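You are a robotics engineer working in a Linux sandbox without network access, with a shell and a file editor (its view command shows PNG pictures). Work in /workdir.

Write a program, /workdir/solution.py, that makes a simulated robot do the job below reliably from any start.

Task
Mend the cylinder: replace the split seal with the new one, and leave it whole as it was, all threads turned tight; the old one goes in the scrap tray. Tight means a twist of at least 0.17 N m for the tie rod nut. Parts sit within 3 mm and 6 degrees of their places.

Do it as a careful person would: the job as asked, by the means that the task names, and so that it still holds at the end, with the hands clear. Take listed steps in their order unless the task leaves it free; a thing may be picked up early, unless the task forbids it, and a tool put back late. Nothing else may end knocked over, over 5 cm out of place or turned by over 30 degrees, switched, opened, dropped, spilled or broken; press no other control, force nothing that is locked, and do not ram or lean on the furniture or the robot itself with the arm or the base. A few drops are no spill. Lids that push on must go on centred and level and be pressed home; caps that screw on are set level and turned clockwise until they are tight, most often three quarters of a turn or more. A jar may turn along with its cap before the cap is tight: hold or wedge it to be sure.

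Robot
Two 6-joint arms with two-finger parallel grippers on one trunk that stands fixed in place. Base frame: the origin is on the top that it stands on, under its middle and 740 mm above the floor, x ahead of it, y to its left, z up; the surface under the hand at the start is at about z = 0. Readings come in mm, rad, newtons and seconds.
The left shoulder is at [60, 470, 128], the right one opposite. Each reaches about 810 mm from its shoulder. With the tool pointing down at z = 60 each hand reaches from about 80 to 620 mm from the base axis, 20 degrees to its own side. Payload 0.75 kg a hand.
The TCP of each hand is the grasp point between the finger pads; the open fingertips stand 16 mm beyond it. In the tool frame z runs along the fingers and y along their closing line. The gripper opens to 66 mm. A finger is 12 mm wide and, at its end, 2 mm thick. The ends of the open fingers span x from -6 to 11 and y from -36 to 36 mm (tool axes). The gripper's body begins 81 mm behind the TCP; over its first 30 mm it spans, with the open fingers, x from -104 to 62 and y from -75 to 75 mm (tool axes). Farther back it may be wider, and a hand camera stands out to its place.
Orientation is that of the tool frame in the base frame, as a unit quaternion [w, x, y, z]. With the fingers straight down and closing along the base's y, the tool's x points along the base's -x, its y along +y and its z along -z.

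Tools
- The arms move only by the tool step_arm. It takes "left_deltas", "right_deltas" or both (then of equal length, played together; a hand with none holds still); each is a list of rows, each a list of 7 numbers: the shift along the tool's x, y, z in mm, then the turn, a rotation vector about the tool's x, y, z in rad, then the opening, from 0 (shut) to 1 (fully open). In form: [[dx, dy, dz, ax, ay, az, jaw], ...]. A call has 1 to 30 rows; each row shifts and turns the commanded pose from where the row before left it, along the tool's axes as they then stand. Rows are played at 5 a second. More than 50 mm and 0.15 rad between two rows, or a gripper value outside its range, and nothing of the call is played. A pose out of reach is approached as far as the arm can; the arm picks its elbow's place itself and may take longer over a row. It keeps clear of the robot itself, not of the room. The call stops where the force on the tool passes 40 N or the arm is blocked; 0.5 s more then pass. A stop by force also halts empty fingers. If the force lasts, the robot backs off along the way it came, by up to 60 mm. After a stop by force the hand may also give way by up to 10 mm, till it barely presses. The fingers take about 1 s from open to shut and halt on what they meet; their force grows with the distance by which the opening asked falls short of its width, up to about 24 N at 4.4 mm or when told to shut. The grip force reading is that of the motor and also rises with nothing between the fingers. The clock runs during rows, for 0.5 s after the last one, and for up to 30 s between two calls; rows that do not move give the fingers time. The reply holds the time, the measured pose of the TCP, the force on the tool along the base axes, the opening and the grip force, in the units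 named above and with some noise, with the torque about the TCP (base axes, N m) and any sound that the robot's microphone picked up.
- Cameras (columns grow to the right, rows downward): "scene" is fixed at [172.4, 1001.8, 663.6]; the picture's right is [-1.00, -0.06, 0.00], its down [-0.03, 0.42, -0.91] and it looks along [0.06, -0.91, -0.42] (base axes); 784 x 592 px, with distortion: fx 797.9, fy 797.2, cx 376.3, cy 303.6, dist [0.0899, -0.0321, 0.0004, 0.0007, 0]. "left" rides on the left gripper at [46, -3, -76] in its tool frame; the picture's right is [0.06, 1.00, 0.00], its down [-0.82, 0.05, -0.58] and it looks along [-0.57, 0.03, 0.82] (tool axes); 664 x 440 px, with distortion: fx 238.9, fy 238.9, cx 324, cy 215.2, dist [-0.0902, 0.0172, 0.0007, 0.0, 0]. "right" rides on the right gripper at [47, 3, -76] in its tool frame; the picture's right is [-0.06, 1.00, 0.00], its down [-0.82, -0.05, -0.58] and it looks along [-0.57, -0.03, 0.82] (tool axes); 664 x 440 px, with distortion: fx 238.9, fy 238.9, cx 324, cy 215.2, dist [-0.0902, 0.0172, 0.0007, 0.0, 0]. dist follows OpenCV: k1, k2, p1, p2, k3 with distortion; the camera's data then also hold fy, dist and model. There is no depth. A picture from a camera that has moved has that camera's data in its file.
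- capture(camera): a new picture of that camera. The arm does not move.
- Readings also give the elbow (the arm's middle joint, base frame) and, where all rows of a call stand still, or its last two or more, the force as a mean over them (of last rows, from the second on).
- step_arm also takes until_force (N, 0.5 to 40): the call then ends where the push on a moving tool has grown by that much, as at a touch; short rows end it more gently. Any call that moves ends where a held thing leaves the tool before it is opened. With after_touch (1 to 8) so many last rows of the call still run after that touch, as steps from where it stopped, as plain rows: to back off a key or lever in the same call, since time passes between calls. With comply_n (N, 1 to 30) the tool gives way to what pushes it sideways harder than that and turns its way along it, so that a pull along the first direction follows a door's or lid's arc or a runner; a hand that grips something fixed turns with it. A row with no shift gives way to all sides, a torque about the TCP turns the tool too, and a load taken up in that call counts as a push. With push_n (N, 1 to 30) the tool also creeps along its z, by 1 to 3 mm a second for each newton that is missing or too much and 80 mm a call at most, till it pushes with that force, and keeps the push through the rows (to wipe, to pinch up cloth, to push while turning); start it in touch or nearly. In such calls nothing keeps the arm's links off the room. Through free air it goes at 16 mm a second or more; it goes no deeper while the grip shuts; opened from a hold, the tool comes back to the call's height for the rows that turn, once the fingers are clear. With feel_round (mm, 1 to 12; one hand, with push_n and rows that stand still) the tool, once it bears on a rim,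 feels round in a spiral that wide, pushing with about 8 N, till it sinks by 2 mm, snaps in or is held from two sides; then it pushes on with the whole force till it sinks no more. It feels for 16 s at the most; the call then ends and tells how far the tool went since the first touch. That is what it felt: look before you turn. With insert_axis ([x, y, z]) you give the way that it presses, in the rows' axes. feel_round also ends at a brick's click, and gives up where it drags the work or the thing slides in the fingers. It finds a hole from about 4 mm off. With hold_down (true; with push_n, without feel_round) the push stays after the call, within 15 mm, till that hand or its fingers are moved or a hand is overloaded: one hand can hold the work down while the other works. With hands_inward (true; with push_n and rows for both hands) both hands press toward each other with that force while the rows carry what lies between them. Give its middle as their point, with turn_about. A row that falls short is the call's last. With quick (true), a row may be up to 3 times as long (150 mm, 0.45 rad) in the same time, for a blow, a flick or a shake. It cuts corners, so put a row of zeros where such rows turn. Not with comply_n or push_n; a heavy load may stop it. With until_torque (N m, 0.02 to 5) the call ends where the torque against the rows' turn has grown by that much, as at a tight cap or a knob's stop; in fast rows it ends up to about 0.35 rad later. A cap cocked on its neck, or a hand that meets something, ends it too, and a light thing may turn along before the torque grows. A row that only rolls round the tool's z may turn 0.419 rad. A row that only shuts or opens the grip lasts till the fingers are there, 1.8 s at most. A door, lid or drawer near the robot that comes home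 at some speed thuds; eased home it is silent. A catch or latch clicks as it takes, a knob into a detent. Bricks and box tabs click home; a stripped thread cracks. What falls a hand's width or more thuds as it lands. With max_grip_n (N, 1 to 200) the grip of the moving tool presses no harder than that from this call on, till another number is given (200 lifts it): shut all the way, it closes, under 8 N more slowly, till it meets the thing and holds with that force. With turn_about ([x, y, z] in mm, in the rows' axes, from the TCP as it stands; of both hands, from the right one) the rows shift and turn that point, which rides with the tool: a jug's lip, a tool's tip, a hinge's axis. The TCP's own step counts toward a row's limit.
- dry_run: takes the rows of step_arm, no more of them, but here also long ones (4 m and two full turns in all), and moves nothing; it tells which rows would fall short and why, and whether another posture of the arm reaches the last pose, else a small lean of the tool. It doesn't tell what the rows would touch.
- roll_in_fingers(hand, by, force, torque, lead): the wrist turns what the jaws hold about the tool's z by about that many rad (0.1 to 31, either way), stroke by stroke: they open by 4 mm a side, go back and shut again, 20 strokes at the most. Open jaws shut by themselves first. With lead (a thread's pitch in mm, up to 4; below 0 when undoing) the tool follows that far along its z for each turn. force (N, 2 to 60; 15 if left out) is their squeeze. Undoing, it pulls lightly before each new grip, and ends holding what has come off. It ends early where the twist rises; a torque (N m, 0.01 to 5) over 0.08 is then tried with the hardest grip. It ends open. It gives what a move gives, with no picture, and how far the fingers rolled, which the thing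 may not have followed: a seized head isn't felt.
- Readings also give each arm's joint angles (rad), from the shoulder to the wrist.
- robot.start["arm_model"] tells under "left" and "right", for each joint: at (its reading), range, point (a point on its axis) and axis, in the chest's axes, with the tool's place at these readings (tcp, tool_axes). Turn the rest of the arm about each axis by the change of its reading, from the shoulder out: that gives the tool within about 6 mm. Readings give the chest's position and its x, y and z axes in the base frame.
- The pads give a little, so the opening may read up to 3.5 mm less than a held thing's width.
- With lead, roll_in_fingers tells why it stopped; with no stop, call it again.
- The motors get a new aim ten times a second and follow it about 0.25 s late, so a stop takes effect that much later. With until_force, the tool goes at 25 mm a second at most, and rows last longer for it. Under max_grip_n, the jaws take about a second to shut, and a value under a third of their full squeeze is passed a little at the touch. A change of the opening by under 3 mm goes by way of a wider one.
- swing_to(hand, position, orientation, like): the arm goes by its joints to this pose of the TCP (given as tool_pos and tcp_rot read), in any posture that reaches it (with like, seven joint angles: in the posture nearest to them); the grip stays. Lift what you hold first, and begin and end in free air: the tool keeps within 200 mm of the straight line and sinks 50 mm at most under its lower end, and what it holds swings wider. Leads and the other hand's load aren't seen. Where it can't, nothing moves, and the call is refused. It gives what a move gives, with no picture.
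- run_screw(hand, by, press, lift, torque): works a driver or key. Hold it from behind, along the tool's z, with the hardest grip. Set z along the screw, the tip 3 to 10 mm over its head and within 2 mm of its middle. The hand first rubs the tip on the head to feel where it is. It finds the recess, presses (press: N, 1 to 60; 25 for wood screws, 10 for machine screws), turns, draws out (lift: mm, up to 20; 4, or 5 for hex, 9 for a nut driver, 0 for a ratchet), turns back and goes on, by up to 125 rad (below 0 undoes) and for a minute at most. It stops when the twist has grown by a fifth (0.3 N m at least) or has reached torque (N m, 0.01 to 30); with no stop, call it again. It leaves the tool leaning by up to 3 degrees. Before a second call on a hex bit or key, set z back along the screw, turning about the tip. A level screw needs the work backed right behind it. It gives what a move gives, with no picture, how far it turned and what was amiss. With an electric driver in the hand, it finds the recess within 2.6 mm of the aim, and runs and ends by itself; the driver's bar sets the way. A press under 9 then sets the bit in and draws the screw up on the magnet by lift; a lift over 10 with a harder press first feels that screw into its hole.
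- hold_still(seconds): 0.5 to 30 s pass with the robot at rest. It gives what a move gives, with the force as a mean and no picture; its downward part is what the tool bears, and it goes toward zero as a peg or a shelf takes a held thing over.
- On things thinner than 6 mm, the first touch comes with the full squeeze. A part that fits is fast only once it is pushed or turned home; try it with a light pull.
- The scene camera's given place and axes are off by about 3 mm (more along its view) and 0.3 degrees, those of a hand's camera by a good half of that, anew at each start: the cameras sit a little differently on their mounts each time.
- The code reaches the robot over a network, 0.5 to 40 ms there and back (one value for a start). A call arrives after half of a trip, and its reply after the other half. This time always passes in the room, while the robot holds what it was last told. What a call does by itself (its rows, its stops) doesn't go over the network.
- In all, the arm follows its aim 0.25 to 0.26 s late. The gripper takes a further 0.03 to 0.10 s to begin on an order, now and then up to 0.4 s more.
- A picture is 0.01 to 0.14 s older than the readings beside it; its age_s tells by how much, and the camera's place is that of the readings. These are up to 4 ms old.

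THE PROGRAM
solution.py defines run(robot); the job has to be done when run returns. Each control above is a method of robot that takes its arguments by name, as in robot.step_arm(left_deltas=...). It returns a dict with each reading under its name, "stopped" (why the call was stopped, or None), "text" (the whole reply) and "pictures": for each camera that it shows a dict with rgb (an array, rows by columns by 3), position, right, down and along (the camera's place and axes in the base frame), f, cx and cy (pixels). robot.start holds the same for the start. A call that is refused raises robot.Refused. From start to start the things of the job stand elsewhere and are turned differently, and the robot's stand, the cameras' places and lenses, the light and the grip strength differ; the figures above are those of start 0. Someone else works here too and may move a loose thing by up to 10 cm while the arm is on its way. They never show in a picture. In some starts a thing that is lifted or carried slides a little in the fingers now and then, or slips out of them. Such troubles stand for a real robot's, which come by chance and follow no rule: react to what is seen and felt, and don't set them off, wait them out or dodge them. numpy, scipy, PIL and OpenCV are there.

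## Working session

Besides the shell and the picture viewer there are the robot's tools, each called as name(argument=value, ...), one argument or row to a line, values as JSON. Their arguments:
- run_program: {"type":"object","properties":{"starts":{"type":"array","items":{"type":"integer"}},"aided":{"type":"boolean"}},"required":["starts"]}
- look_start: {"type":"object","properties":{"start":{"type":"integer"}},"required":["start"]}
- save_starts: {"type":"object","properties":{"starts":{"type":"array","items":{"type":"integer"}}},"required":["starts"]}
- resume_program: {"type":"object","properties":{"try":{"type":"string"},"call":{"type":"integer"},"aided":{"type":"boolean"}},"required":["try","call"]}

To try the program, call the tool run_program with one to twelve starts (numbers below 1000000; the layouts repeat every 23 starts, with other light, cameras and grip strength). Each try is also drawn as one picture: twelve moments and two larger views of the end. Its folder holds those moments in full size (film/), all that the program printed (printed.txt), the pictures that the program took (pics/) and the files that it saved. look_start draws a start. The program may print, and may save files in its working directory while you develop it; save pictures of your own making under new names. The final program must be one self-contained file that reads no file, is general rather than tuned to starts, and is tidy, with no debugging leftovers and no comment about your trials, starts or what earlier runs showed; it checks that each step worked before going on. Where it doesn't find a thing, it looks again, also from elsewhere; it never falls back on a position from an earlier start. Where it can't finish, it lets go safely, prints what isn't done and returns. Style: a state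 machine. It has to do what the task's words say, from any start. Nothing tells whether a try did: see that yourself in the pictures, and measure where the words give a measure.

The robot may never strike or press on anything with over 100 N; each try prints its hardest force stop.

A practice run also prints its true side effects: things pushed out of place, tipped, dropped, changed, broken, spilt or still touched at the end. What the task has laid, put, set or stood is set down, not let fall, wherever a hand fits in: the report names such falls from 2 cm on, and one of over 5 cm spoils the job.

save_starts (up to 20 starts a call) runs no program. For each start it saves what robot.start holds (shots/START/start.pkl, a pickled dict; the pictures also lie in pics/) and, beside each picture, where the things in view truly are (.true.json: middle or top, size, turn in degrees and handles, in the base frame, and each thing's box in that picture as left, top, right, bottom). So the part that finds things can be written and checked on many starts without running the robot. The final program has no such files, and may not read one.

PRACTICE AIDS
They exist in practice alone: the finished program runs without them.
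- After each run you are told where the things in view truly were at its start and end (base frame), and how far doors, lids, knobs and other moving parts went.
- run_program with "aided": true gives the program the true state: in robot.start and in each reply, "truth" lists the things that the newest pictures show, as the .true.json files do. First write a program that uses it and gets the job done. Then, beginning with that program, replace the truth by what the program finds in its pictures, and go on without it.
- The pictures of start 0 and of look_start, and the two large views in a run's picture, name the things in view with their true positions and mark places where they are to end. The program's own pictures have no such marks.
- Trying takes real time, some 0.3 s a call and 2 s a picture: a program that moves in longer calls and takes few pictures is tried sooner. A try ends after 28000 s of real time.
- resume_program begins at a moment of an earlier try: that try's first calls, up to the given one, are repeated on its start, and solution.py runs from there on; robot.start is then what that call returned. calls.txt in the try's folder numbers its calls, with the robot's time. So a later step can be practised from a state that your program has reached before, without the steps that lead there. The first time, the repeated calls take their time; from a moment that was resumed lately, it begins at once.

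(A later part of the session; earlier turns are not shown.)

```bash
cd /workdir && cat src/i_job.py
```

```text
# --------------------------------------------------------------------------------------
# The job, as a state machine
# --------------------------------------------------------------------------------------


class State(Enum):
    SURVEY = auto()     # find the cylinder, the new seal, the tray and the free room
    CHOOSE = auto()     # pick the part whose turn it is
    UNSCREW = auto()    # turn a nut off its thread
    GRIP = auto()       # take hold of a part on the cylinder
    LIFT = auto()       # lift the held part clear, and see where it is to go
    PUT_BACK = auto()   # lower it again, because the piston rod has come with it
    PARK = auto()       # set it down on the bench
    SCRAP = auto()      # lay it in the scrap tray
    FETCH = auto()      # pick a part up from the bench
    FIT = auto()        # put it on the cylinder
    SCREW = auto()      # run a nut down to its seat
    TIGHTEN = auto()    # turn a nut tight
    SEARCH = auto()     # look for a part that is not where it was
    RECOVER = auto()    # get the hand free after a step that failed
    GIVE_UP = auto()
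    FINISH = auto()
    DONE = auto()


class Job:
    SWING = 2.85                # how far the wrist turns each way in a stroke
    TIGHT, ENOUGH = 0.215, 0.3  # twists as read, with the wrist's friction: the least to accept, and the most to give
    ROUNDS = 3                  # each nut that is tightened eases the others, so all are gone over crosswise this often
    TUG = 15.0                  # a pull that is more than the friction of the arm
    PATIENCE, STEPS = 12, 400   # the most failures with one part, and the most steps in all

    def __init__(self, robot):
        self.cell = Cell(robot)
        self.planner = Planner(self.cell)
        self.part, self.surveyed, self.failures = None, False, []
        self.distrust_grip, self.vain_searches = False, 0

    def run(self):
        state = State.SURVEY
        for _ in range(self.STEPS):
            state = self.step(state)
            if state is State.DONE:
                return
        self.step(State.GIVE_UP)
        self.step(State.FINISH)

    def step(self, state):
        """Does the work of one state and gives the next."""
        try:
            return getattr(self, state.name.lower())()
        except (Trouble, self.cell.robot.Refused) as trouble:
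            onward = self.setback(trouble, State.RECOVER)
            return {State.GIVE_UP: State.FINISH, State.FINISH: State.DONE}.get(state, onward)

    def setback(self, what, state):
        """Notes a failure. Gives the state with which to go on, unless the part has failed too often."""
        print(f"Setback: {what}.")
        self.failures.append(self.part)
        return State.GIVE_UP if self.is_hopeless(self.part) else state

    def is_hopeless(self, part):
        return self.failures.count(part) >= self.PATIENCE

    # Finding things

    def survey(self):
        cell = self.cell
        for arm in cell.arms:
            cell.hover(arm, 400, 300)
            if not arm.calibrate(View(cell.robot.start["pictures"][arm.side])) and not arm.calibrate(arm.look()):
                raise Trouble(f"the {arm.side} camera does not show its fingers")
        views = [View(reply["pictures"]["scene"]) for reply in (cell.robot.start, cell.robot.capture(camera="scene"))]
        views = [view for view in views if cell.see_cylinder(view)][-1:]
        if not views and not any([cell.see_cylinder(arm.look()) for arm in cell.tour()]):
            raise Trouble("the cylinder is not found")
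        self.list_parts()
        views += [cell.sight(35) for _ in cell.tour()]
        further = self.views_around(cell.cylinder)
        while not self.see_supplies(views):
            cell.map_bench(views)
            views.append(next(further, None))
            if views[-1] is None:
                raise Trouble(f"the {'scrap tray' if cell.tray is None else 'new seal'} is not found")
        cell.map_bench(views)
        self.planner.reserve(self.old_seal, self.new_seal)
        self.surveyed = True
        return State.CHOOSE

    def see_supplies(self, views):
        """Looks for the new seal and the scrap tray, as far as they are not known. Tells whether both now are."""
        cell = self.cell
        seal = self.new_seal.where is Where.ON_BENCH or cell.see_standing(views, self.new_seal, 450)
        tray = cell.tray is not None or cell.see_tray(views, cell.cylinder, 500)
        return seal and tray

    def list_parts(self):
        cylinder = self.cell.cylinder
        self.nuts = [Part(f"{rank} nut", NUT_KIND, cylinder, TIE_RODS[corner])
                     for rank, corner in (("first", 0), ("second", 2), ("third", 1), ("fourth", 3))]
        self.head, self.barrel = Part("head", HEAD_KIND, cylinder), Part("barrel", BARREL_KIND, cylinder)
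        self.old_seal = Part("split seal", OLD_SEAL_KIND, cylinder)
        self.new_seal = Part("new seal", NEW_SEAL_KIND, cylinder)
        self.new_seal.where = Where.LOST
        self.cell.parts = [*self.nuts, self.head, self.barrel, self.old_seal, self.new_seal]

    @property
    def spread(self):
        """How much wider than the first one a search goes."""
        return 1 + 0.25 * (self.vain_searches % 4)

    def views_around(self, place):
        """Views down on the bench, from over a place and from ever farther round it; others after each failure."""
        for offset in (np.zeros(2), *circle(130, 4), *circle(280, 8)):
            found = self.planner.viewpoint(pose(self.spread * rot(Z * self.vain_searches) @ [*offset, 0]) @ place)
            if found:
                arm, tool = found
                self.cell.use(arm)
                self.cell.travel(tool)
                yield self.cell.sight(20)
        self.vain_searches += 1

    def search(self):
        cell, part = self.cell, self.part
        rises = (0, part.kind.rest, *part.kind.gates)
        for view in self.views_around(part.pose):
            if apart(part.pose, part.home) < 120 and cell.see_mounted(view, part, rises):
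                return State.CHOOSE
            if part is self.old_seal and cell.see_in_tray(view, part):
                part.where = Where.SCRAPPED
                return State.CHOOSE
            if cell.see_standing([view], part, 450 * self.spread):
                return State.CHOOSE
        raise Trouble(f"the {part.name} is not found")

    # The order of the work

    def pending(self):
        """The parts that still need work, in the order of the work, each with the state that begins it."""
        work = [(part, State.SEARCH) for part in self.cell.parts if part.where is Where.LOST]
        if self.old_seal.where is Where.MOUNTED:
            work += [(part, State.UNSCREW if part.kind is NUT_KIND else State.GRIP)
                     for part in (*self.nuts, self.head, self.barrel, self.old_seal) if part.where is Where.MOUNTED]
        for part in (self.old_seal, self.new_seal, self.barrel, self.head, *self.nuts):
            if part.where in (Where.ON_BENCH, Where.HELD):
                work.append((part, State.FETCH if part.where is Where.ON_BENCH else State.LIFT))
            elif part.where is Where.MOUNTED and part.rise > 0:
                work.append((part, State.SCREW if part.kind is NUT_KIND else State.GRIP))
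        return work + [(nut, State.TIGHTEN) for nut in sorted(self.nuts, key=lambda nut: -nut.rounds) if nut.rounds]

    def choose(self):
        for part, state in self.pending():
            if not self.is_hopeless(part):
                self.part = part
                return state
        return State.FINISH

    # Working at the cylinder

    def way_in(self, part, heading):
        """The tool's poses over the cylinder, and just clear of a part on it; a leaning hand comes from behind."""
        grip = part.grip(part.pose, heading)
        back = rot(Z * heading) @ X * (35 if part.kind.tilt > 0.5 else 0)
        return pose(Z * (OVER_ROD - grip[2, 3]) - back) @ grip, raised(grip, part.clear)

    def reach_in(self, part):
        """Brings the open fingers round a part on the cylinder, unless they are there."""
        cell, arm = self.cell, self.cell.arm
        heading = yaw_of(arm.tool)
        if np.linalg.norm(difference(part.grip(part.pose, heading), arm.tool)[:3]) > 8:
            grip = self.planner.removal(part)
            arm, heading = grip.arm, grip.heading
            cell.use(arm)
            arm.set_jaw(part.kind.opening)
            high, near = self.way_in(part, heading)
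            cell.travel(high)
            cell.sight(20, needed=True)
            for share in (0.5, 1) if high[2, 3] - near[2, 3] > 60 else (1,):
                arm.move(between(high, near, share), 10)
                view = cell.sight(needed=True)
            if part.rise > 0:
                self.measure(view, part)
            arm.settle(near, part.kind.pad, (0.9, 0.9, 6))
            self.descend(part.grip(part.pose, heading), part)
        arm.settle(part.grip(part.pose, heading), part.kind.pad)

    def descend(self, grip, part):
        """Lowers the open fingers round a part, and makes sure that they have not landed on something."""
        arm = self.cell.arm
        arm.move(grip, 5, touching=True)
        if arm.tool[2, 3] > grip[2, 3] + 10:
            raise Trouble(f"the fingers do not go down round the {part.name}")

    def measure(self, view, part):
        """Takes from a view how far a part stands over its seat."""
        rises = (0, THREAD / 2, THREAD) if part.kind is NUT_KIND else (part.rise,)
        if not self.cell.see_mounted(view, part, rises):
            part.where = Where.LOST
            raise Trouble(f"the {part.name} is not seen on the cylinder")

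    def draw_back(self, part):
        """Takes the open fingers off a part on the cylinder. Gives the view from just over it."""
        arm = self.cell.arm
        high, near = self.way_in(part, yaw_of(arm.tool))
        arm.move(near, 6, touching=True)
        view = self.cell.sight()
        arm.move(high, 12)
        return view

    def regrip(self, nut, twist):
        """Turns the open fingers round a nut until the wrist has a twist, and shuts them on it."""
        arm = self.cell.arm
        arm.relax(nut.grip(nut.pose, yaw_of(arm.tool)))
        arm.roll(twist - arm.twist)
        arm.set_jaw(0)
        self.check_grip(nut)

    def turn(self, nut, angle, **options):
        """Turns the gripped nut, clockwise for a positive angle. Tells how far it has gone along its thread."""
        turned = self.cell.arm.roll(angle, **options)
        self.check_grip(nut)
        return turned * PITCH / (2 * np.pi)

    def check_grip(self, nut):
        if not self.cell.holds(nut):
            nut.where = Where.LOST
            raise Trouble(f"the fingers are {self.cell.arm.opening:.0f} mm apart, not on the {nut.name}")

    def unscrew(self):
        cell, nut = self.cell, self.part
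        self.reach_in(nut)
        arm, rise = cell.arm, nut.rise
        for _ in range(12):
            self.regrip(nut, self.SWING)
            rise += self.turn(nut, -2 * self.SWING)
            nut.pose = raised(nut.home, min(rise, THREAD))
            if rise > THREAD + 0.4:
                break
            arm.set_jaw(nut.kind.opening)
        cell.take(nut)
        start = arm.tool
        arm.move(raised(start, 11), 4, touching=True)
        if arm.force[2] < -self.TUG and arm.tool[2, 3] < start[2, 3] + 7:
            arm.move(start, 4, touching=True)
            cell.let_go(Where.MOUNTED, raised(nut.home, THREAD / 2), nut.kind.opening)
            raise Trouble(f"the {nut.name} is still on its thread")
        return State.LIFT

    def grip(self):
        cell, part = self.cell, self.part
        self.reach_in(part)
        cell.sight()
        cell.arm.settle(part.grip(part.pose, yaw_of(cell.arm.tool)), part.kind.pad, (0.8, 0.8, 1.5))
        cell.take(part)
        return State.LIFT

    def lift(self):
        cell, part, arm = self.cell, self.part, self.cell.arm
        if cell.load_is_over_seat:
            heading = yaw_of(arm.tool)
            for rise in (*sorted(part.kind.gates)[:-1], part.kind.hover):
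                if rise > cell.load_rise + 8:
                    arm.move(part.carried_to(raised(part.home, rise), heading), 5, touching=True)
                    view = cell.sight()
                    if part is self.old_seal and rise == part.kind.gates[1] and cell.rod_follows(view):
                        return self.setback("the piston rod has come up with the seal", State.PUT_BACK)
        else:
            cell.rise(max(0, cell.ground(cell.load) + 40 - cell.load[2, 3]), 8)
            cell.sight()
        if self.distrust_grip:
            return State.PARK
        if part is self.old_seal:
            return State.SCRAP if self.planner.at_tray(part, arm) else State.PARK
        if self.old_seal.where is Where.MOUNTED or self.planner.fitting(part) is None:
            return State.PARK
        return State.FIT

    def put_back(self):
        cell, part, arm = self.cell, self.part, self.cell.arm
        arm.move(raised(part.taken_at, 20), 5, touching=True)
        cell.sight()
        arm.settle(raised(part.taken_at, 20), part.kind.pad, (0.5, 0.5, 3))
        arm.move(raised(part.taken_at, -5), 3, touching=True)
        if arm.tool[2, 3] > part.taken_at[2, 3] + 5:
            return self.setback("the piston rod does not go back to its seat", State.PUT_BACK)
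        cell.let_go(Where.MOUNTED, part.home, part.kind.opening)
        self.draw_back(part)
        return State.CHOOSE

    def fit(self):
        cell, part, arm, kind = self.cell, self.part, self.cell.arm, self.part.kind
        heading = self.planner.fitting(part)

        def goal(rise):
            return part.carried_to(raised(part.home, rise), None if kind is HEAD_KIND else heading)

        def passes(gate, press):
            """Lines the part up over a narrow place and lowers it through; after the last one, to its seat."""
            arm.move(goal(gate + 6), 6, touching=gate != kind.gates[0])
            cell.sight(needed=True)
            arm.settle(goal(gate + 6), part.in_hand[:3, 3], (0.6, 0.6, 3))
            if gate - 12 > kind.rest:
                arm.move(goal(gate - 12), 4, touching=True)
                if cell.load_rise > gate - 4 or gate != kind.gates[-1]:
                    return cell.load_rise < gate - 4
            arm.move(goal(kind.rest - press), 3, touching=True)
            cell.sight()
            return cell.load_rise < kind.rest + 3
        cell.travel(goal(kind.hover + 4))
        cell.sight(20, needed=True)
        if self.planner.fitting(part) is None:
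            return self.setback(f"the {part.name} has swung in the fingers", State.PARK)
        for gate in kind.gates:
            if not any(passes(gate, press) for press in (4.5, 7, 9)):
                raise Trouble(f"the {part.name} sticks {cell.load_rise:.0f} mm over its seat")
        cell.let_go(Where.MOUNTED, raised(part.home, kind.rest), kind.opening)
        if kind is not NUT_KIND:
            self.measure(self.draw_back(part), part)
            if part.rise > 0:
                return self.setback(f"the {part.name} stands {part.rise:.0f} mm over its seat", State.CHOOSE)
        return State.CHOOSE

    def screw(self):
        """Runs a nut down. The first one is eased off again, because it tips the head as long as it bears alone."""
        cell, nut = self.cell, self.part
        self.reach_in(nut)
        arm, before = cell.arm, nut.rise
        for other in self.nuts:
            other.rounds = self.ROUNDS
        for _ in range(9):
            self.regrip(nut, -self.SWING)
            sunk = self.turn(nut, 2 * self.SWING, until_torque=0.17)
            seated = bool(arm.stopped)
            nut.pose = raised(nut.home, max(0.1, nut.rise - sunk))
            arm.set_jaw(nut.kind.opening)
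            if seated:
                break
        if sum(other.where is Where.MOUNTED for other in self.nuts) == 1:
            self.regrip(nut, np.pi / 2)
            self.turn(nut, -np.pi)
            arm.set_jaw(nut.kind.opening)
        self.measure(self.draw_back(nut), nut)
        if nut.rise > 0:
            return self.setback(f"the {nut.name} has stopped {nut.rise:.0f} mm over its seat",
                                State.SCREW if nut.rise < before - 1.5 else State.UNSCREW)
        return State.CHOOSE

    def tighten(self):
        """Turns a nut in small steps until the twist is enough or has stopped growing, or the pads skid off it."""
        cell, nut = self.cell, self.part
        self.reach_in(nut)
        arm, twists = cell.arm, []
        self.regrip(nut, -1.5)
        while arm.twist < self.SWING - 0.15 and sum(twist > 0.16 for twist in twists) < 8:
            self.turn(nut, 0.1, pause=3)
            twists.append(arm.moment @ -arm.tool[:3, 2])
            if sum(twists[-2:]) / 2 > self.ENOUGH or arm.opening < nut.kind.width - 1.6:
                break
        arm.set_jaw(nut.kind.opening)
        self.draw_back(nut)
        if sum(sorted(twists)[-2:]) / 2 < self.TIGHT:
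            return self.setback(f"the twist on the {nut.name} has only reached {max(twists):.2f} N m",
                                State.TIGHTEN if max(twists) > 0.16 else State.SCREW)
        nut.rounds -= 1
        return State.CHOOSE

    # Working at the bench

    def park(self):
        cell, part, arm = self.cell, self.part, self.cell.arm
        spot, heading = self.planner.parking(part)
        cell.travel(part.lowered_on(spot + Z * 25, heading))
        cell.sight()
        arm.move(part.lowered_on(spot - Z * 5, heading), 5, touching=True)
        hull = apply(cell.load, part.hull)
        if hull[:, 2].min() > 7:
            cell.fixtures.add(hull)
            raise Trouble(f"the {part.name} does not come down on the bench")
        cell.let_go(Where.ON_BENCH, part.at_rest(cell.load), wide_opening(part))
        self.distrust_grip = False
        cell.rise(part.clear + 25)
        if not cell.see_standing([cell.sight()], part, 60):
            part.where = Where.LOST
        return State.CHOOSE

    def scrap(self):
        cell, seal, arm = self.cell, self.part, self.cell.arm
        grip = self.planner.at_tray(seal, arm)

        def goal(height):
            return seal.lowered_on(cell.tray[:3, 3] + Z * (TRAY_FLOOR + height), grip.heading, grip.tilt)
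        cell.travel(goal(40))
        if not cell.tray_is_there(cell.sight()):
            if not any(cell.see_tray([view], cell.tray, 200) for view in self.views_around(cell.tray)):
                raise Trouble("the scrap tray is not found")
            return self.setback("the scrap tray has been moved", State.LIFT)
        arm.move(goal(1), 5, touching=True)
        cell.let_go(Where.SCRAPPED, cell.load, FULL_OPENING)
        cell.rise(45)
        if not cell.see_in_tray(cell.sight(), seal):
            seal.where = Where.LOST
        return State.CHOOSE

    def fetch(self):
        cell, part = self.cell, self.part
        grip = self.planner.fetching(part, part.pose) or self.planner.shifting(part)
        if not grip:
            part.where = Where.LOST
            raise Trouble(f"neither hand can get at the {part.name}")
        arm, planned, pad = grip.arm, part.pose, part.hold(part.pose)[1]

        def goal(height):
            turned = wrapped(azimuth(part.pose) - azimuth(planned)) if lying(planned) else 0
            return raised(part.grip(part.pose, grip.heading + turned, grip.tilt), height)
        cell.use(arm)
        arm.set_jaw(grip.opening)
        for approach, height in ((cell.travel, part.clear + 35), (lambda tool: arm.move(tool, 8), part.clear)):
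            approach(goal(height))
            if not cell.see_standing([cell.sight()], part, 130):
                part.where = Where.LOST
            if part.where is Where.LOST or apart(part.pose, planned) > 12 or part.pose[:3, 2] @ planned[:3, 2] < 0.95:
                return self.setback(f"the {part.name} is not as it was last seen", State.CHOOSE)
        arm.settle(goal(part.clear), pad, (0.9, 0.9, 6))
        self.descend(goal(0), part)
        arm.settle(goal(0), pad, (0.7, 0.7, 2))
        cell.take(part)
        return State.LIFT

    # Ending

    def recover(self):
        cell, part, arm = self.cell, self.part, self.cell.arm
        if not self.surveyed:
            return State.SURVEY
        arm.relax()
        self.distrust_grip = bool(cell.held) and cell.holds(part)
        if self.distrust_grip:
            return State.LIFT
        if cell.held:
            cell.lose()
        arm.set_jaw(max(arm.jaw, part.kind.opening))
        height = OVER_ROD if apart(arm.tool, cell.cylinder) < 50 else 70
        arm.move(raised(arm.tool, max(0, height - arm.tool[2, 3])), 8, touching=True)
        return State.CHOOSE

    def give_up(self):
        """Frees the hand. The rest of the job goes on only if it is the split seal that could not be scrapped."""
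        cell, part = self.cell, self.part
        if cell.held and cell.holds(part) and not (cell.load_is_over_seat and cell.load_rise < part.kind.gates[0]):
            self.park()
        elif cell.held:
            cell.lose()
        elif part:
            cell.arm.set_jaw(max(cell.arm.jaw, part.kind.opening))
        if part and part is self.old_seal and apart(part.pose, part.home) > 60:
            return State.CHOOSE
        return State.FINISH

    def finish(self):
        if not self.surveyed:
            print("Not done: the cylinder has not been touched.")
            return State.DONE
        work = dict(reversed(self.pending()))
        if work:
            print("Not done: " + ", ".join(f"{part.name} ({state.name.lower()})" for part, state in work.items()))
        else:
            print("The cylinder has its new seal and is whole and tight; the split seal is in the scrap tray.")
        for arm in self.cell.arms:
            self.cell.withdraw(arm)
        return State.DONE


def run(robot):
    Job(robot).run()
```

```bash
cd /workdir && cat src/h_plan.py && cat src/e_bench.py
```

```text
# --------------------------------------------------------------------------------------
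# Choosing arms, grips and places
# --------------------------------------------------------------------------------------

HEADINGS = np.radians(np.arange(-180, 180, 15))
SCRAP_TILT = 0.6


@dataclass
class Grip:
    cost: float
    arm: Arm
    heading: float
    tilt: float
    opening: float


def cheapest(grips):
    return min((grip for grip in grips if grip and grip.cost < np.inf), key=lambda grip: grip.cost, default=None)


def strain(arm, *goals):
    """How awkward the worst of these poses is for an arm; infinite if one is out of reach."""
    worst = 0.0
    for goal in goals:
        try:
            _, _, elbow, roll, pitch, twist = arm.posture(goal)
        except OutOfReach:
            return np.inf
        worst = max(worst, 4 * max(0, 1.1 - elbow) + 2 * max(0, elbow - 2.4) + 0.5 * abs(roll)
                    + 4 * max(0, 0.7 - pitch) + 0.2 * abs(twist) + 3 * max(0, abs(twist) - 2.4))
    return worst


def crowding(room, tool, opening, body=ROOMY_BODY):
    """How near the hand comes to other things; infinite if it would meet one."""
    gap = room.clearance(apply(tool, hand_points(opening, body)))
    return np.inf if gap < 4 else 0.15 * max(0, 24 - gap)


def wide_opening(part):
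    return min(FULL_OPENING, part.kind.width + 15)


class Planner:
    def __init__(self, cell):
        self.cell = cell
        self.reserved = np.empty((0, 3))    # points that the hand will need when the seals are changed

    def at_cylinder(self, part, arm):
        """The best grip of this arm for taking a part off the cylinder or putting it on."""
        kind, room = part.kind, self.cell.surroundings()
        headings = [arm.bearing(part.home)]
        if kind.slant is not None:
            headings = wrapped(yaw_of(self.cell.cylinder) + kind.slant + np.arange(4) * np.pi / 2)
        grips = []
        for heading in headings:
            tool = part.grip(part.home, heading)
            top = raised(tool, max(kind.hover + 4, OVER_ROD - tool[2, 3]))
            cost = crowding(room, tool, kind.opening) + strain(arm, tool, top)
            grips.append(Grip(cost, arm, heading, kind.tilt, kind.opening))
        return cheapest(grips)

    def on_bench(self, part, place, arm, room, tilt, extra=lambda heading: 0.0, headings=HEADINGS, cramped=False):
        """The best grip of this arm on a part that rests at a place; extra is a further cost of each heading.

        In a cramped place the hand may come closer to things, and its fingers may open less."""
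        grips, best = [], None
        for heading in headings:
            aside, tool = abs(wrapped(heading - arm.bearing(place))), part.grip(place, heading, tilt)
            ways = [(0, wide_opening(part), ROOMY_BODY)]
            if cramped:
                narrow = part.kind.opening + part.kind.height * abs(askew(place, heading))
                ways += [(3, wide_opening(part), CLOSE_BODY), (4, narrow, CLOSE_BODY)]
            for risk, opening, body in ways if aside < 2.7 else ():
                cost = risk + crowding(room, tool, opening, body) + 0.1 * aside - 0.5 * (heading == part.heading)
                if cost < np.inf:
                    grips.append(Grip(cost, arm, heading, tilt, opening))
                    break
        for grip in sorted(grips, key=lambda grip: grip.cost):
            if grip.cost < (best.cost if best else np.inf):
                tool = part.grip(place, grip.heading, tilt)
                grip.cost += strain(arm, tool, raised(tool, 70))
                grip.cost += extra(grip.heading) if grip.cost < np.inf else 0
                best = cheapest([best, grip])
        return best

    def at_tray(self, seal, arm):
        tray = self.cell.tray
        return self.on_bench(seal, raised(tray, 14), arm, self.cell.room(tray), SCRAP_TILT)

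    def delivery(self, part, arm):
        """The best grip of this arm for bringing a part to where it belongs."""
        return self.at_tray(part, arm) if part.kind is OLD_SEAL_KIND else self.at_cylinder(part, arm)

    def removal(self, part):
        """The grip for taking a part off; for the old seal, by an arm that also reaches the tray if one does."""
        grips = [self.at_cylinder(part, arm) for arm in self.cell.arms]
        for grip in filter(None, grips) if part.kind is OLD_SEAL_KIND else ():
            onward = self.at_tray(part, grip.arm)
            grip.cost += onward.cost if onward else 10
        grip = cheapest(grips)
        if not grip:
            raise Trouble(f"neither hand can get at the {part.name}")
        return grip

    def fitting(self, part):
        """The heading with which the part goes on the cylinder as it is now held, or None."""
        arm = self.cell.arm
        grip = self.at_cylinder(part, arm)
        if not grip:
            return None
        tool = part.carried_to(part.home, None if part.kind is HEAD_KIND else grip.heading)
        lean = np.pi - lean_of(tool)
        if abs(lean - grip.tilt) > 0.12 or strain(arm, tool, raised(tool, part.kind.hover)) == np.inf:
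            return None
        return yaw_of(tool)

    def direct(self, part, place):
        """The grip on a part on the bench with which it can go straight to where it belongs, if there is one."""
        room, grips = self.cell.room_round(part, place), []
        headings = (*HEADINGS, *([] if part.heading is None else [part.heading]))
        for arm in self.cell.arms:
            goal = self.delivery(part, arm)

            def onward(heading):
                """The head must go back turned as it was, and the barrel does so if that comes easily."""
                as_it_was = heading + yaw_of(part.home) - yaw_of(place)
                if part.kind is not HEAD_KIND:
                    return goal.cost + 2 * (part.kind is BARREL_KIND and abs(wrapped(as_it_was - goal.heading)) > 0.08)
                tool = part.grip(part.home, as_it_was)
                return strain(arm, tool, raised(tool, part.kind.hover))
            if goal:
                grips.append(self.on_bench(part, place, arm, room, goal.tilt, onward, headings))
        return cheapest(grips)

    def righting(self, part, place):
        """The grip on a fallen part from which leaning the hand the other way turns it a quarter toward upright."""
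        room, top = self.cell.room_round(part, place), azimuth(place)
        ways = ((LEAN_BACK, [top]), (LEAN_ON, [top + np.pi])) if lying(place) else ((LEAN_ON, HEADINGS),)
        return cheapest(self.on_bench(part, place, arm, room, tilt, headings=headings)
                        for arm in self.cell.arms for tilt, headings in ways)

    def fetching(self, part, place):
        return self.righting(part, place) if fallen(place) else self.direct(part, place)

    def shifting(self, part):
        """Any grip on a part, to move it to where there is more room; the hand leans only if it has to."""
        room, place = self.cell.room_round(part, part.pose), part.pose
        headings = HEADINGS + (azimuth(place) if lying(place) else 0)
        headings = [heading for heading in headings if abs(askew(place, heading)) < 0.6]
        if lying(place) and part.kind.height > FULL_OPENING:
            headings = [azimuth(place), azimuth(place) + np.pi]
        return cheapest(self.on_bench(part, place, arm, room, tilt, headings=headings, cramped=True,
                                      extra=lambda heading: 2 * abs(tilt) + 6 * abs(askew(place, heading)))
                        for arm in self.cell.arms for tilt in np.linspace(LEAN_BACK, LEAN_ON, 9))

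    def reserve(self, old_seal, new_seal):
        """Keeps room free for the leaning hand that changes the seals."""
        removal = self.removal(old_seal)
        wanted = [(old_seal.home, removal), (self.cell.tray, self.at_tray(old_seal, removal.arm)),
                  (new_seal.pose, self.direct(new_seal, new_seal.pose))]
        self.reserved = np.vstack([apply(old_seal.grip(place, grip.heading, grip.tilt), hand_points(FULL_OPENING))
                                   for place, grip in wanted if grip])

    def free_spots(self, part, room):
        """Spots with room for a part, the handiest first: for the working arm, and for the one that fetches it."""
        radius = np.linalg.norm(part.kind.corners, axis=1).max()
        spots = np.mgrid[60:560:15, -560:561:15, 0:1].reshape(3, -1).T.astype(float)
        space = room.clearance(spots[:, None]) - radius
        low = self.reserved[self.reserved[:, 2] < part.kind.height + 25]
        if len(low):
            space = np.minimum(space, np.linalg.norm(spots[:, None, :2] - low[::3, :2], axis=2).min(1) - radius)
        merit = np.minimum(space, 50) - 0.06 * np.linalg.norm(spots - self.cell.cylinder[:3, 3], axis=1)
        for arm in [self.cell.arm] if self.delivery(part, self.cell.arm) else self.cell.arms:
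            reach = np.linalg.norm(spots[:, :2] - arm.chain.points[0][:2], axis=1)
            merit -= 0.3 * np.maximum(0, abs(reach - 360) - 90)
        merit[space < 12] = -np.inf
        chosen = []
        while len(chosen) < 40 and merit.max() > -np.inf:
            chosen.append(spots[merit.argmax()])
            merit[np.linalg.norm(spots - chosen[-1], axis=1) < 25] = -np.inf
        return chosen

    def parking(self, part):
        """A spot for the held part, if possible one from which it is easily fetched again, and the hand's heading."""
        arm, room = self.cell.arm, self.cell.room()
        spots = self.free_spots(part, room)
        for to_set, to_fetch in ((1.5, 4), (3, 8), (8, None)):
            for spot in spots:
                for heading in arm.bearing(pose(spot)) + np.array([0, 0.5, -0.5, 1, -1, 1.5, -1.5]):
                    tool = part.lowered_on(spot, heading)
                    if crowding(room, tool, wide_opening(part)) + strain(arm, tool, raised(tool, 60)) > to_set:
                        continue
                    place = part.at_rest(tool @ part.in_hand)
                    grip = to_fetch and self.fetching(part, place)
                    handy = not to_fetch or grip and grip.cost < to_fetch
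                    if handy and self.cell.route(arm.angles, raised(tool, 25)):
                        return spot, heading
                    if not lying(place):
                        break
        raise Trouble(f"there is no room to set the {part.name} down")

    def viewpoint(self, place):
        """An arm and a pose from which its camera looks down on a place, or None."""
        room, arms = self.cell.room(), [self.cell.arm] if self.cell.held else self.cell.arms
        for height in (270, 230, 190):
            for arm in sorted(arms, key=lambda a: np.linalg.norm(a.chain.points[0] - place[:3, 3])):
                for back in (60, 0, 120):
                    tool = pose([*place[:2, 3], height], hand_axes(arm.bearing(place))) @ pose(X * back)
                    if crowding(room, tool, FULL_OPENING) + strain(arm, tool) < 1.8:
                        return arm, tool
        return None
# --------------------------------------------------------------------------------------
# The room on the bench
# --------------------------------------------------------------------------------------

# The gripper's body as boxes (range of x, half width, range of z): roomy, and close round rail, cameras and wrist.
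ROOMY_BODY = (((-104, 62), 75, (-111, -81)), ((-104, 50), 50, (-260, -111)))
CLOSE_BODY = (((-28, 26), 79, (-111, -79)), ((-44, 65), 18, (-111, -77)), ((-121, 24), 31, (-150, -99)),
              ((-52, 52), 52, (-260, -146)))


@lru_cache
def hand_points(opening, body=ROOMY_BODY):
    """Points on the hand's surface, in the tool's frame."""
    points = []
    for back in np.arange(0, 97, 12.0):
        for x in (max(-2 - 0.36 * back, -24), min(9 + 0.2 * back, 24)):
            for y in (opening / 2, opening / 2 + min(1.5 + 0.42 * back, 30)):
                points += [(x, y, 16 - back), (x, -y, 16 - back)]
    for (x0, x1), half, (z0, z1) in body:
        axes = [np.linspace(a, b, int((b - a) / 17) + 2) for a, b in ((x0, x1), (-half, half), (z0, z1))]
        grid = np.stack(np.meshgrid(*axes), -1).reshape(-1, 3)
        points += list(grid[((grid == grid.min(0)) | (grid == grid.max(0))).any(1)])
    return np.array(points)


def circle(radius, count=16):
    angles = np.arange(count) * 2 * np.pi / count
    return radius * np.c_[np.cos(angles), np.sin(angles)]


def column(corners, top):
    """Points round an upright body over these corners."""
    return np.vstack([np.c_[corners, np.full(len(corners), z)] for z in (0, top / 2, top)])


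class Room:
    """How high things stand on the bench, cell by cell, and how far points keep from them."""

    CELL, STEP, HEADROOM, UNSEEN = 4.0, 5.0, 6.0, 268.0
    CORNER, SHAPE, LEVELS = np.array([-160.0, -720.0]), (220, 360), 90

    def __init__(self, heights=None):
        self.heights = np.zeros(self.SHAPE, np.float32) if heights is None else heights.copy()
        self.field = None

    def cells(self, points):
        cells = np.round((points[..., :2] - self.CORNER) / self.CELL)
        return cells.clip(0, np.array(self.SHAPE) - 1).astype(np.int32)

    def mask(self, corners):
        mask = np.zeros(self.SHAPE, np.uint8)
        return cv2.fillConvexPoly(mask, cv2.convexHull(self.cells(corners)[:, ::-1].copy()), 1) > 0

    def hides(self, point, eye):
        """Whether something stands in the line of sight to a point."""
        ray = np.linspace(point, eye, 60)
        return (self.heights[tuple(self.cells(ray).T)] > ray[:, 2] + 15).any()

    def add(self, points):
        """Stands the hull of these points on the bench."""
        mask = self.mask(points)
        self.heights[mask] = np.maximum(self.heights[mask], points[:, 2].max())
        self.field = None

    def clear(self, points):
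        """Takes away all that stands within the hull of these points."""
        self.heights[self.mask(points)] = 0
        self.field = None

    def bounds(self, view, bare):
        """For each cell, the least height at which the view shows bare bench behind it."""
        places = np.indices(self.SHAPE).reshape(2, -1).T * self.CELL + self.CORNER
        bounds = np.full(len(places), self.UNSEEN, np.float32)
        for height in (190, 140, 100, 70, 45, 25, 12, 0):
            points = apply(inv(view.camera), np.c_[places, np.full(len(places), height)])
            pixels = view.pixels(points)
            u, v = np.round(pixels).astype(int).clip(0, [view.width - 1, view.height - 1]).T
            bounds[(points[:, 2] > 50) & view.shows(pixels) & bare[v, u]] = height
        return bounds.reshape(self.SHAPE)

    def carve(self, views, known):
        """Takes the heights that two views vouch for, leaving out the known things, given by their hulls."""
        bounds = []
        for view in views:
            bare = np.uint8((colour_layers(view)["bench"] > 0.5) & (view.rgb.max(2) < 243))
            bare = cv2.erode(cv2.morphologyEx(bare, cv2.MORPH_OPEN, np.ones((5, 5))), np.ones((3, 3)))
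            for hull in known:
                if apply(inv(view.camera), hull)[:, 2].min() > 50 and hull[:, 2].max() < 30:
                    outline = cv2.convexHull(np.int32(view.project(hull)))
                    cv2.polylines(cv2.fillConvexPoly(bare, outline, 1), [outline], True, 1, 9)
            bounds.append(self.bounds(view, bare > 0))
        self.heights = np.sort(bounds, axis=0)[1]
        for hull in known:
            self.heights[cv2.dilate(np.uint8(self.mask(hull)), np.ones((5, 5))) > 0] = 0
        self.heights = cv2.morphologyEx(self.heights, cv2.MORPH_OPEN, np.ones((3, 3)))
        self.heights = cv2.morphologyEx(self.heights, cv2.MORPH_CLOSE, np.ones((7, 7)))
        self.lean_back()

    def lean_back(self):
        """What is tall at the far side of the bench is a leaflet, which faces the robot and leans away from it."""
        for i in range(self.cells(np.array([300, 0]))[0], self.SHAPE[0]):
            before = cv2.dilate(self.heights[i - 1:i], np.ones((1, 1 + 2 * (i % 2))))[0]
            self.heights[i] = np.minimum(self.heights[i], np.maximum(before, 40) + 1.7 * self.CELL)
        self.field = None

    def clearance(self, points):
        """The least level distance from each set of points to what stands as high as they are."""
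        if self.field is None:
            tops = np.where(self.heights > 0, self.heights + self.HEADROOM, -1)
            self.field = np.array([cv2.distanceTransform(np.uint8(tops < level * self.STEP), cv2.DIST_L2, 5)
                                   for level in range(self.LEVELS)]).clip(0, 100) * self.CELL
        i, j = np.moveaxis(self.cells(points), -1, 0)
        return self.field[(points[..., 2] / self.STEP).astype(int).clip(0, self.LEVELS - 1), i, j].min(-1)
```

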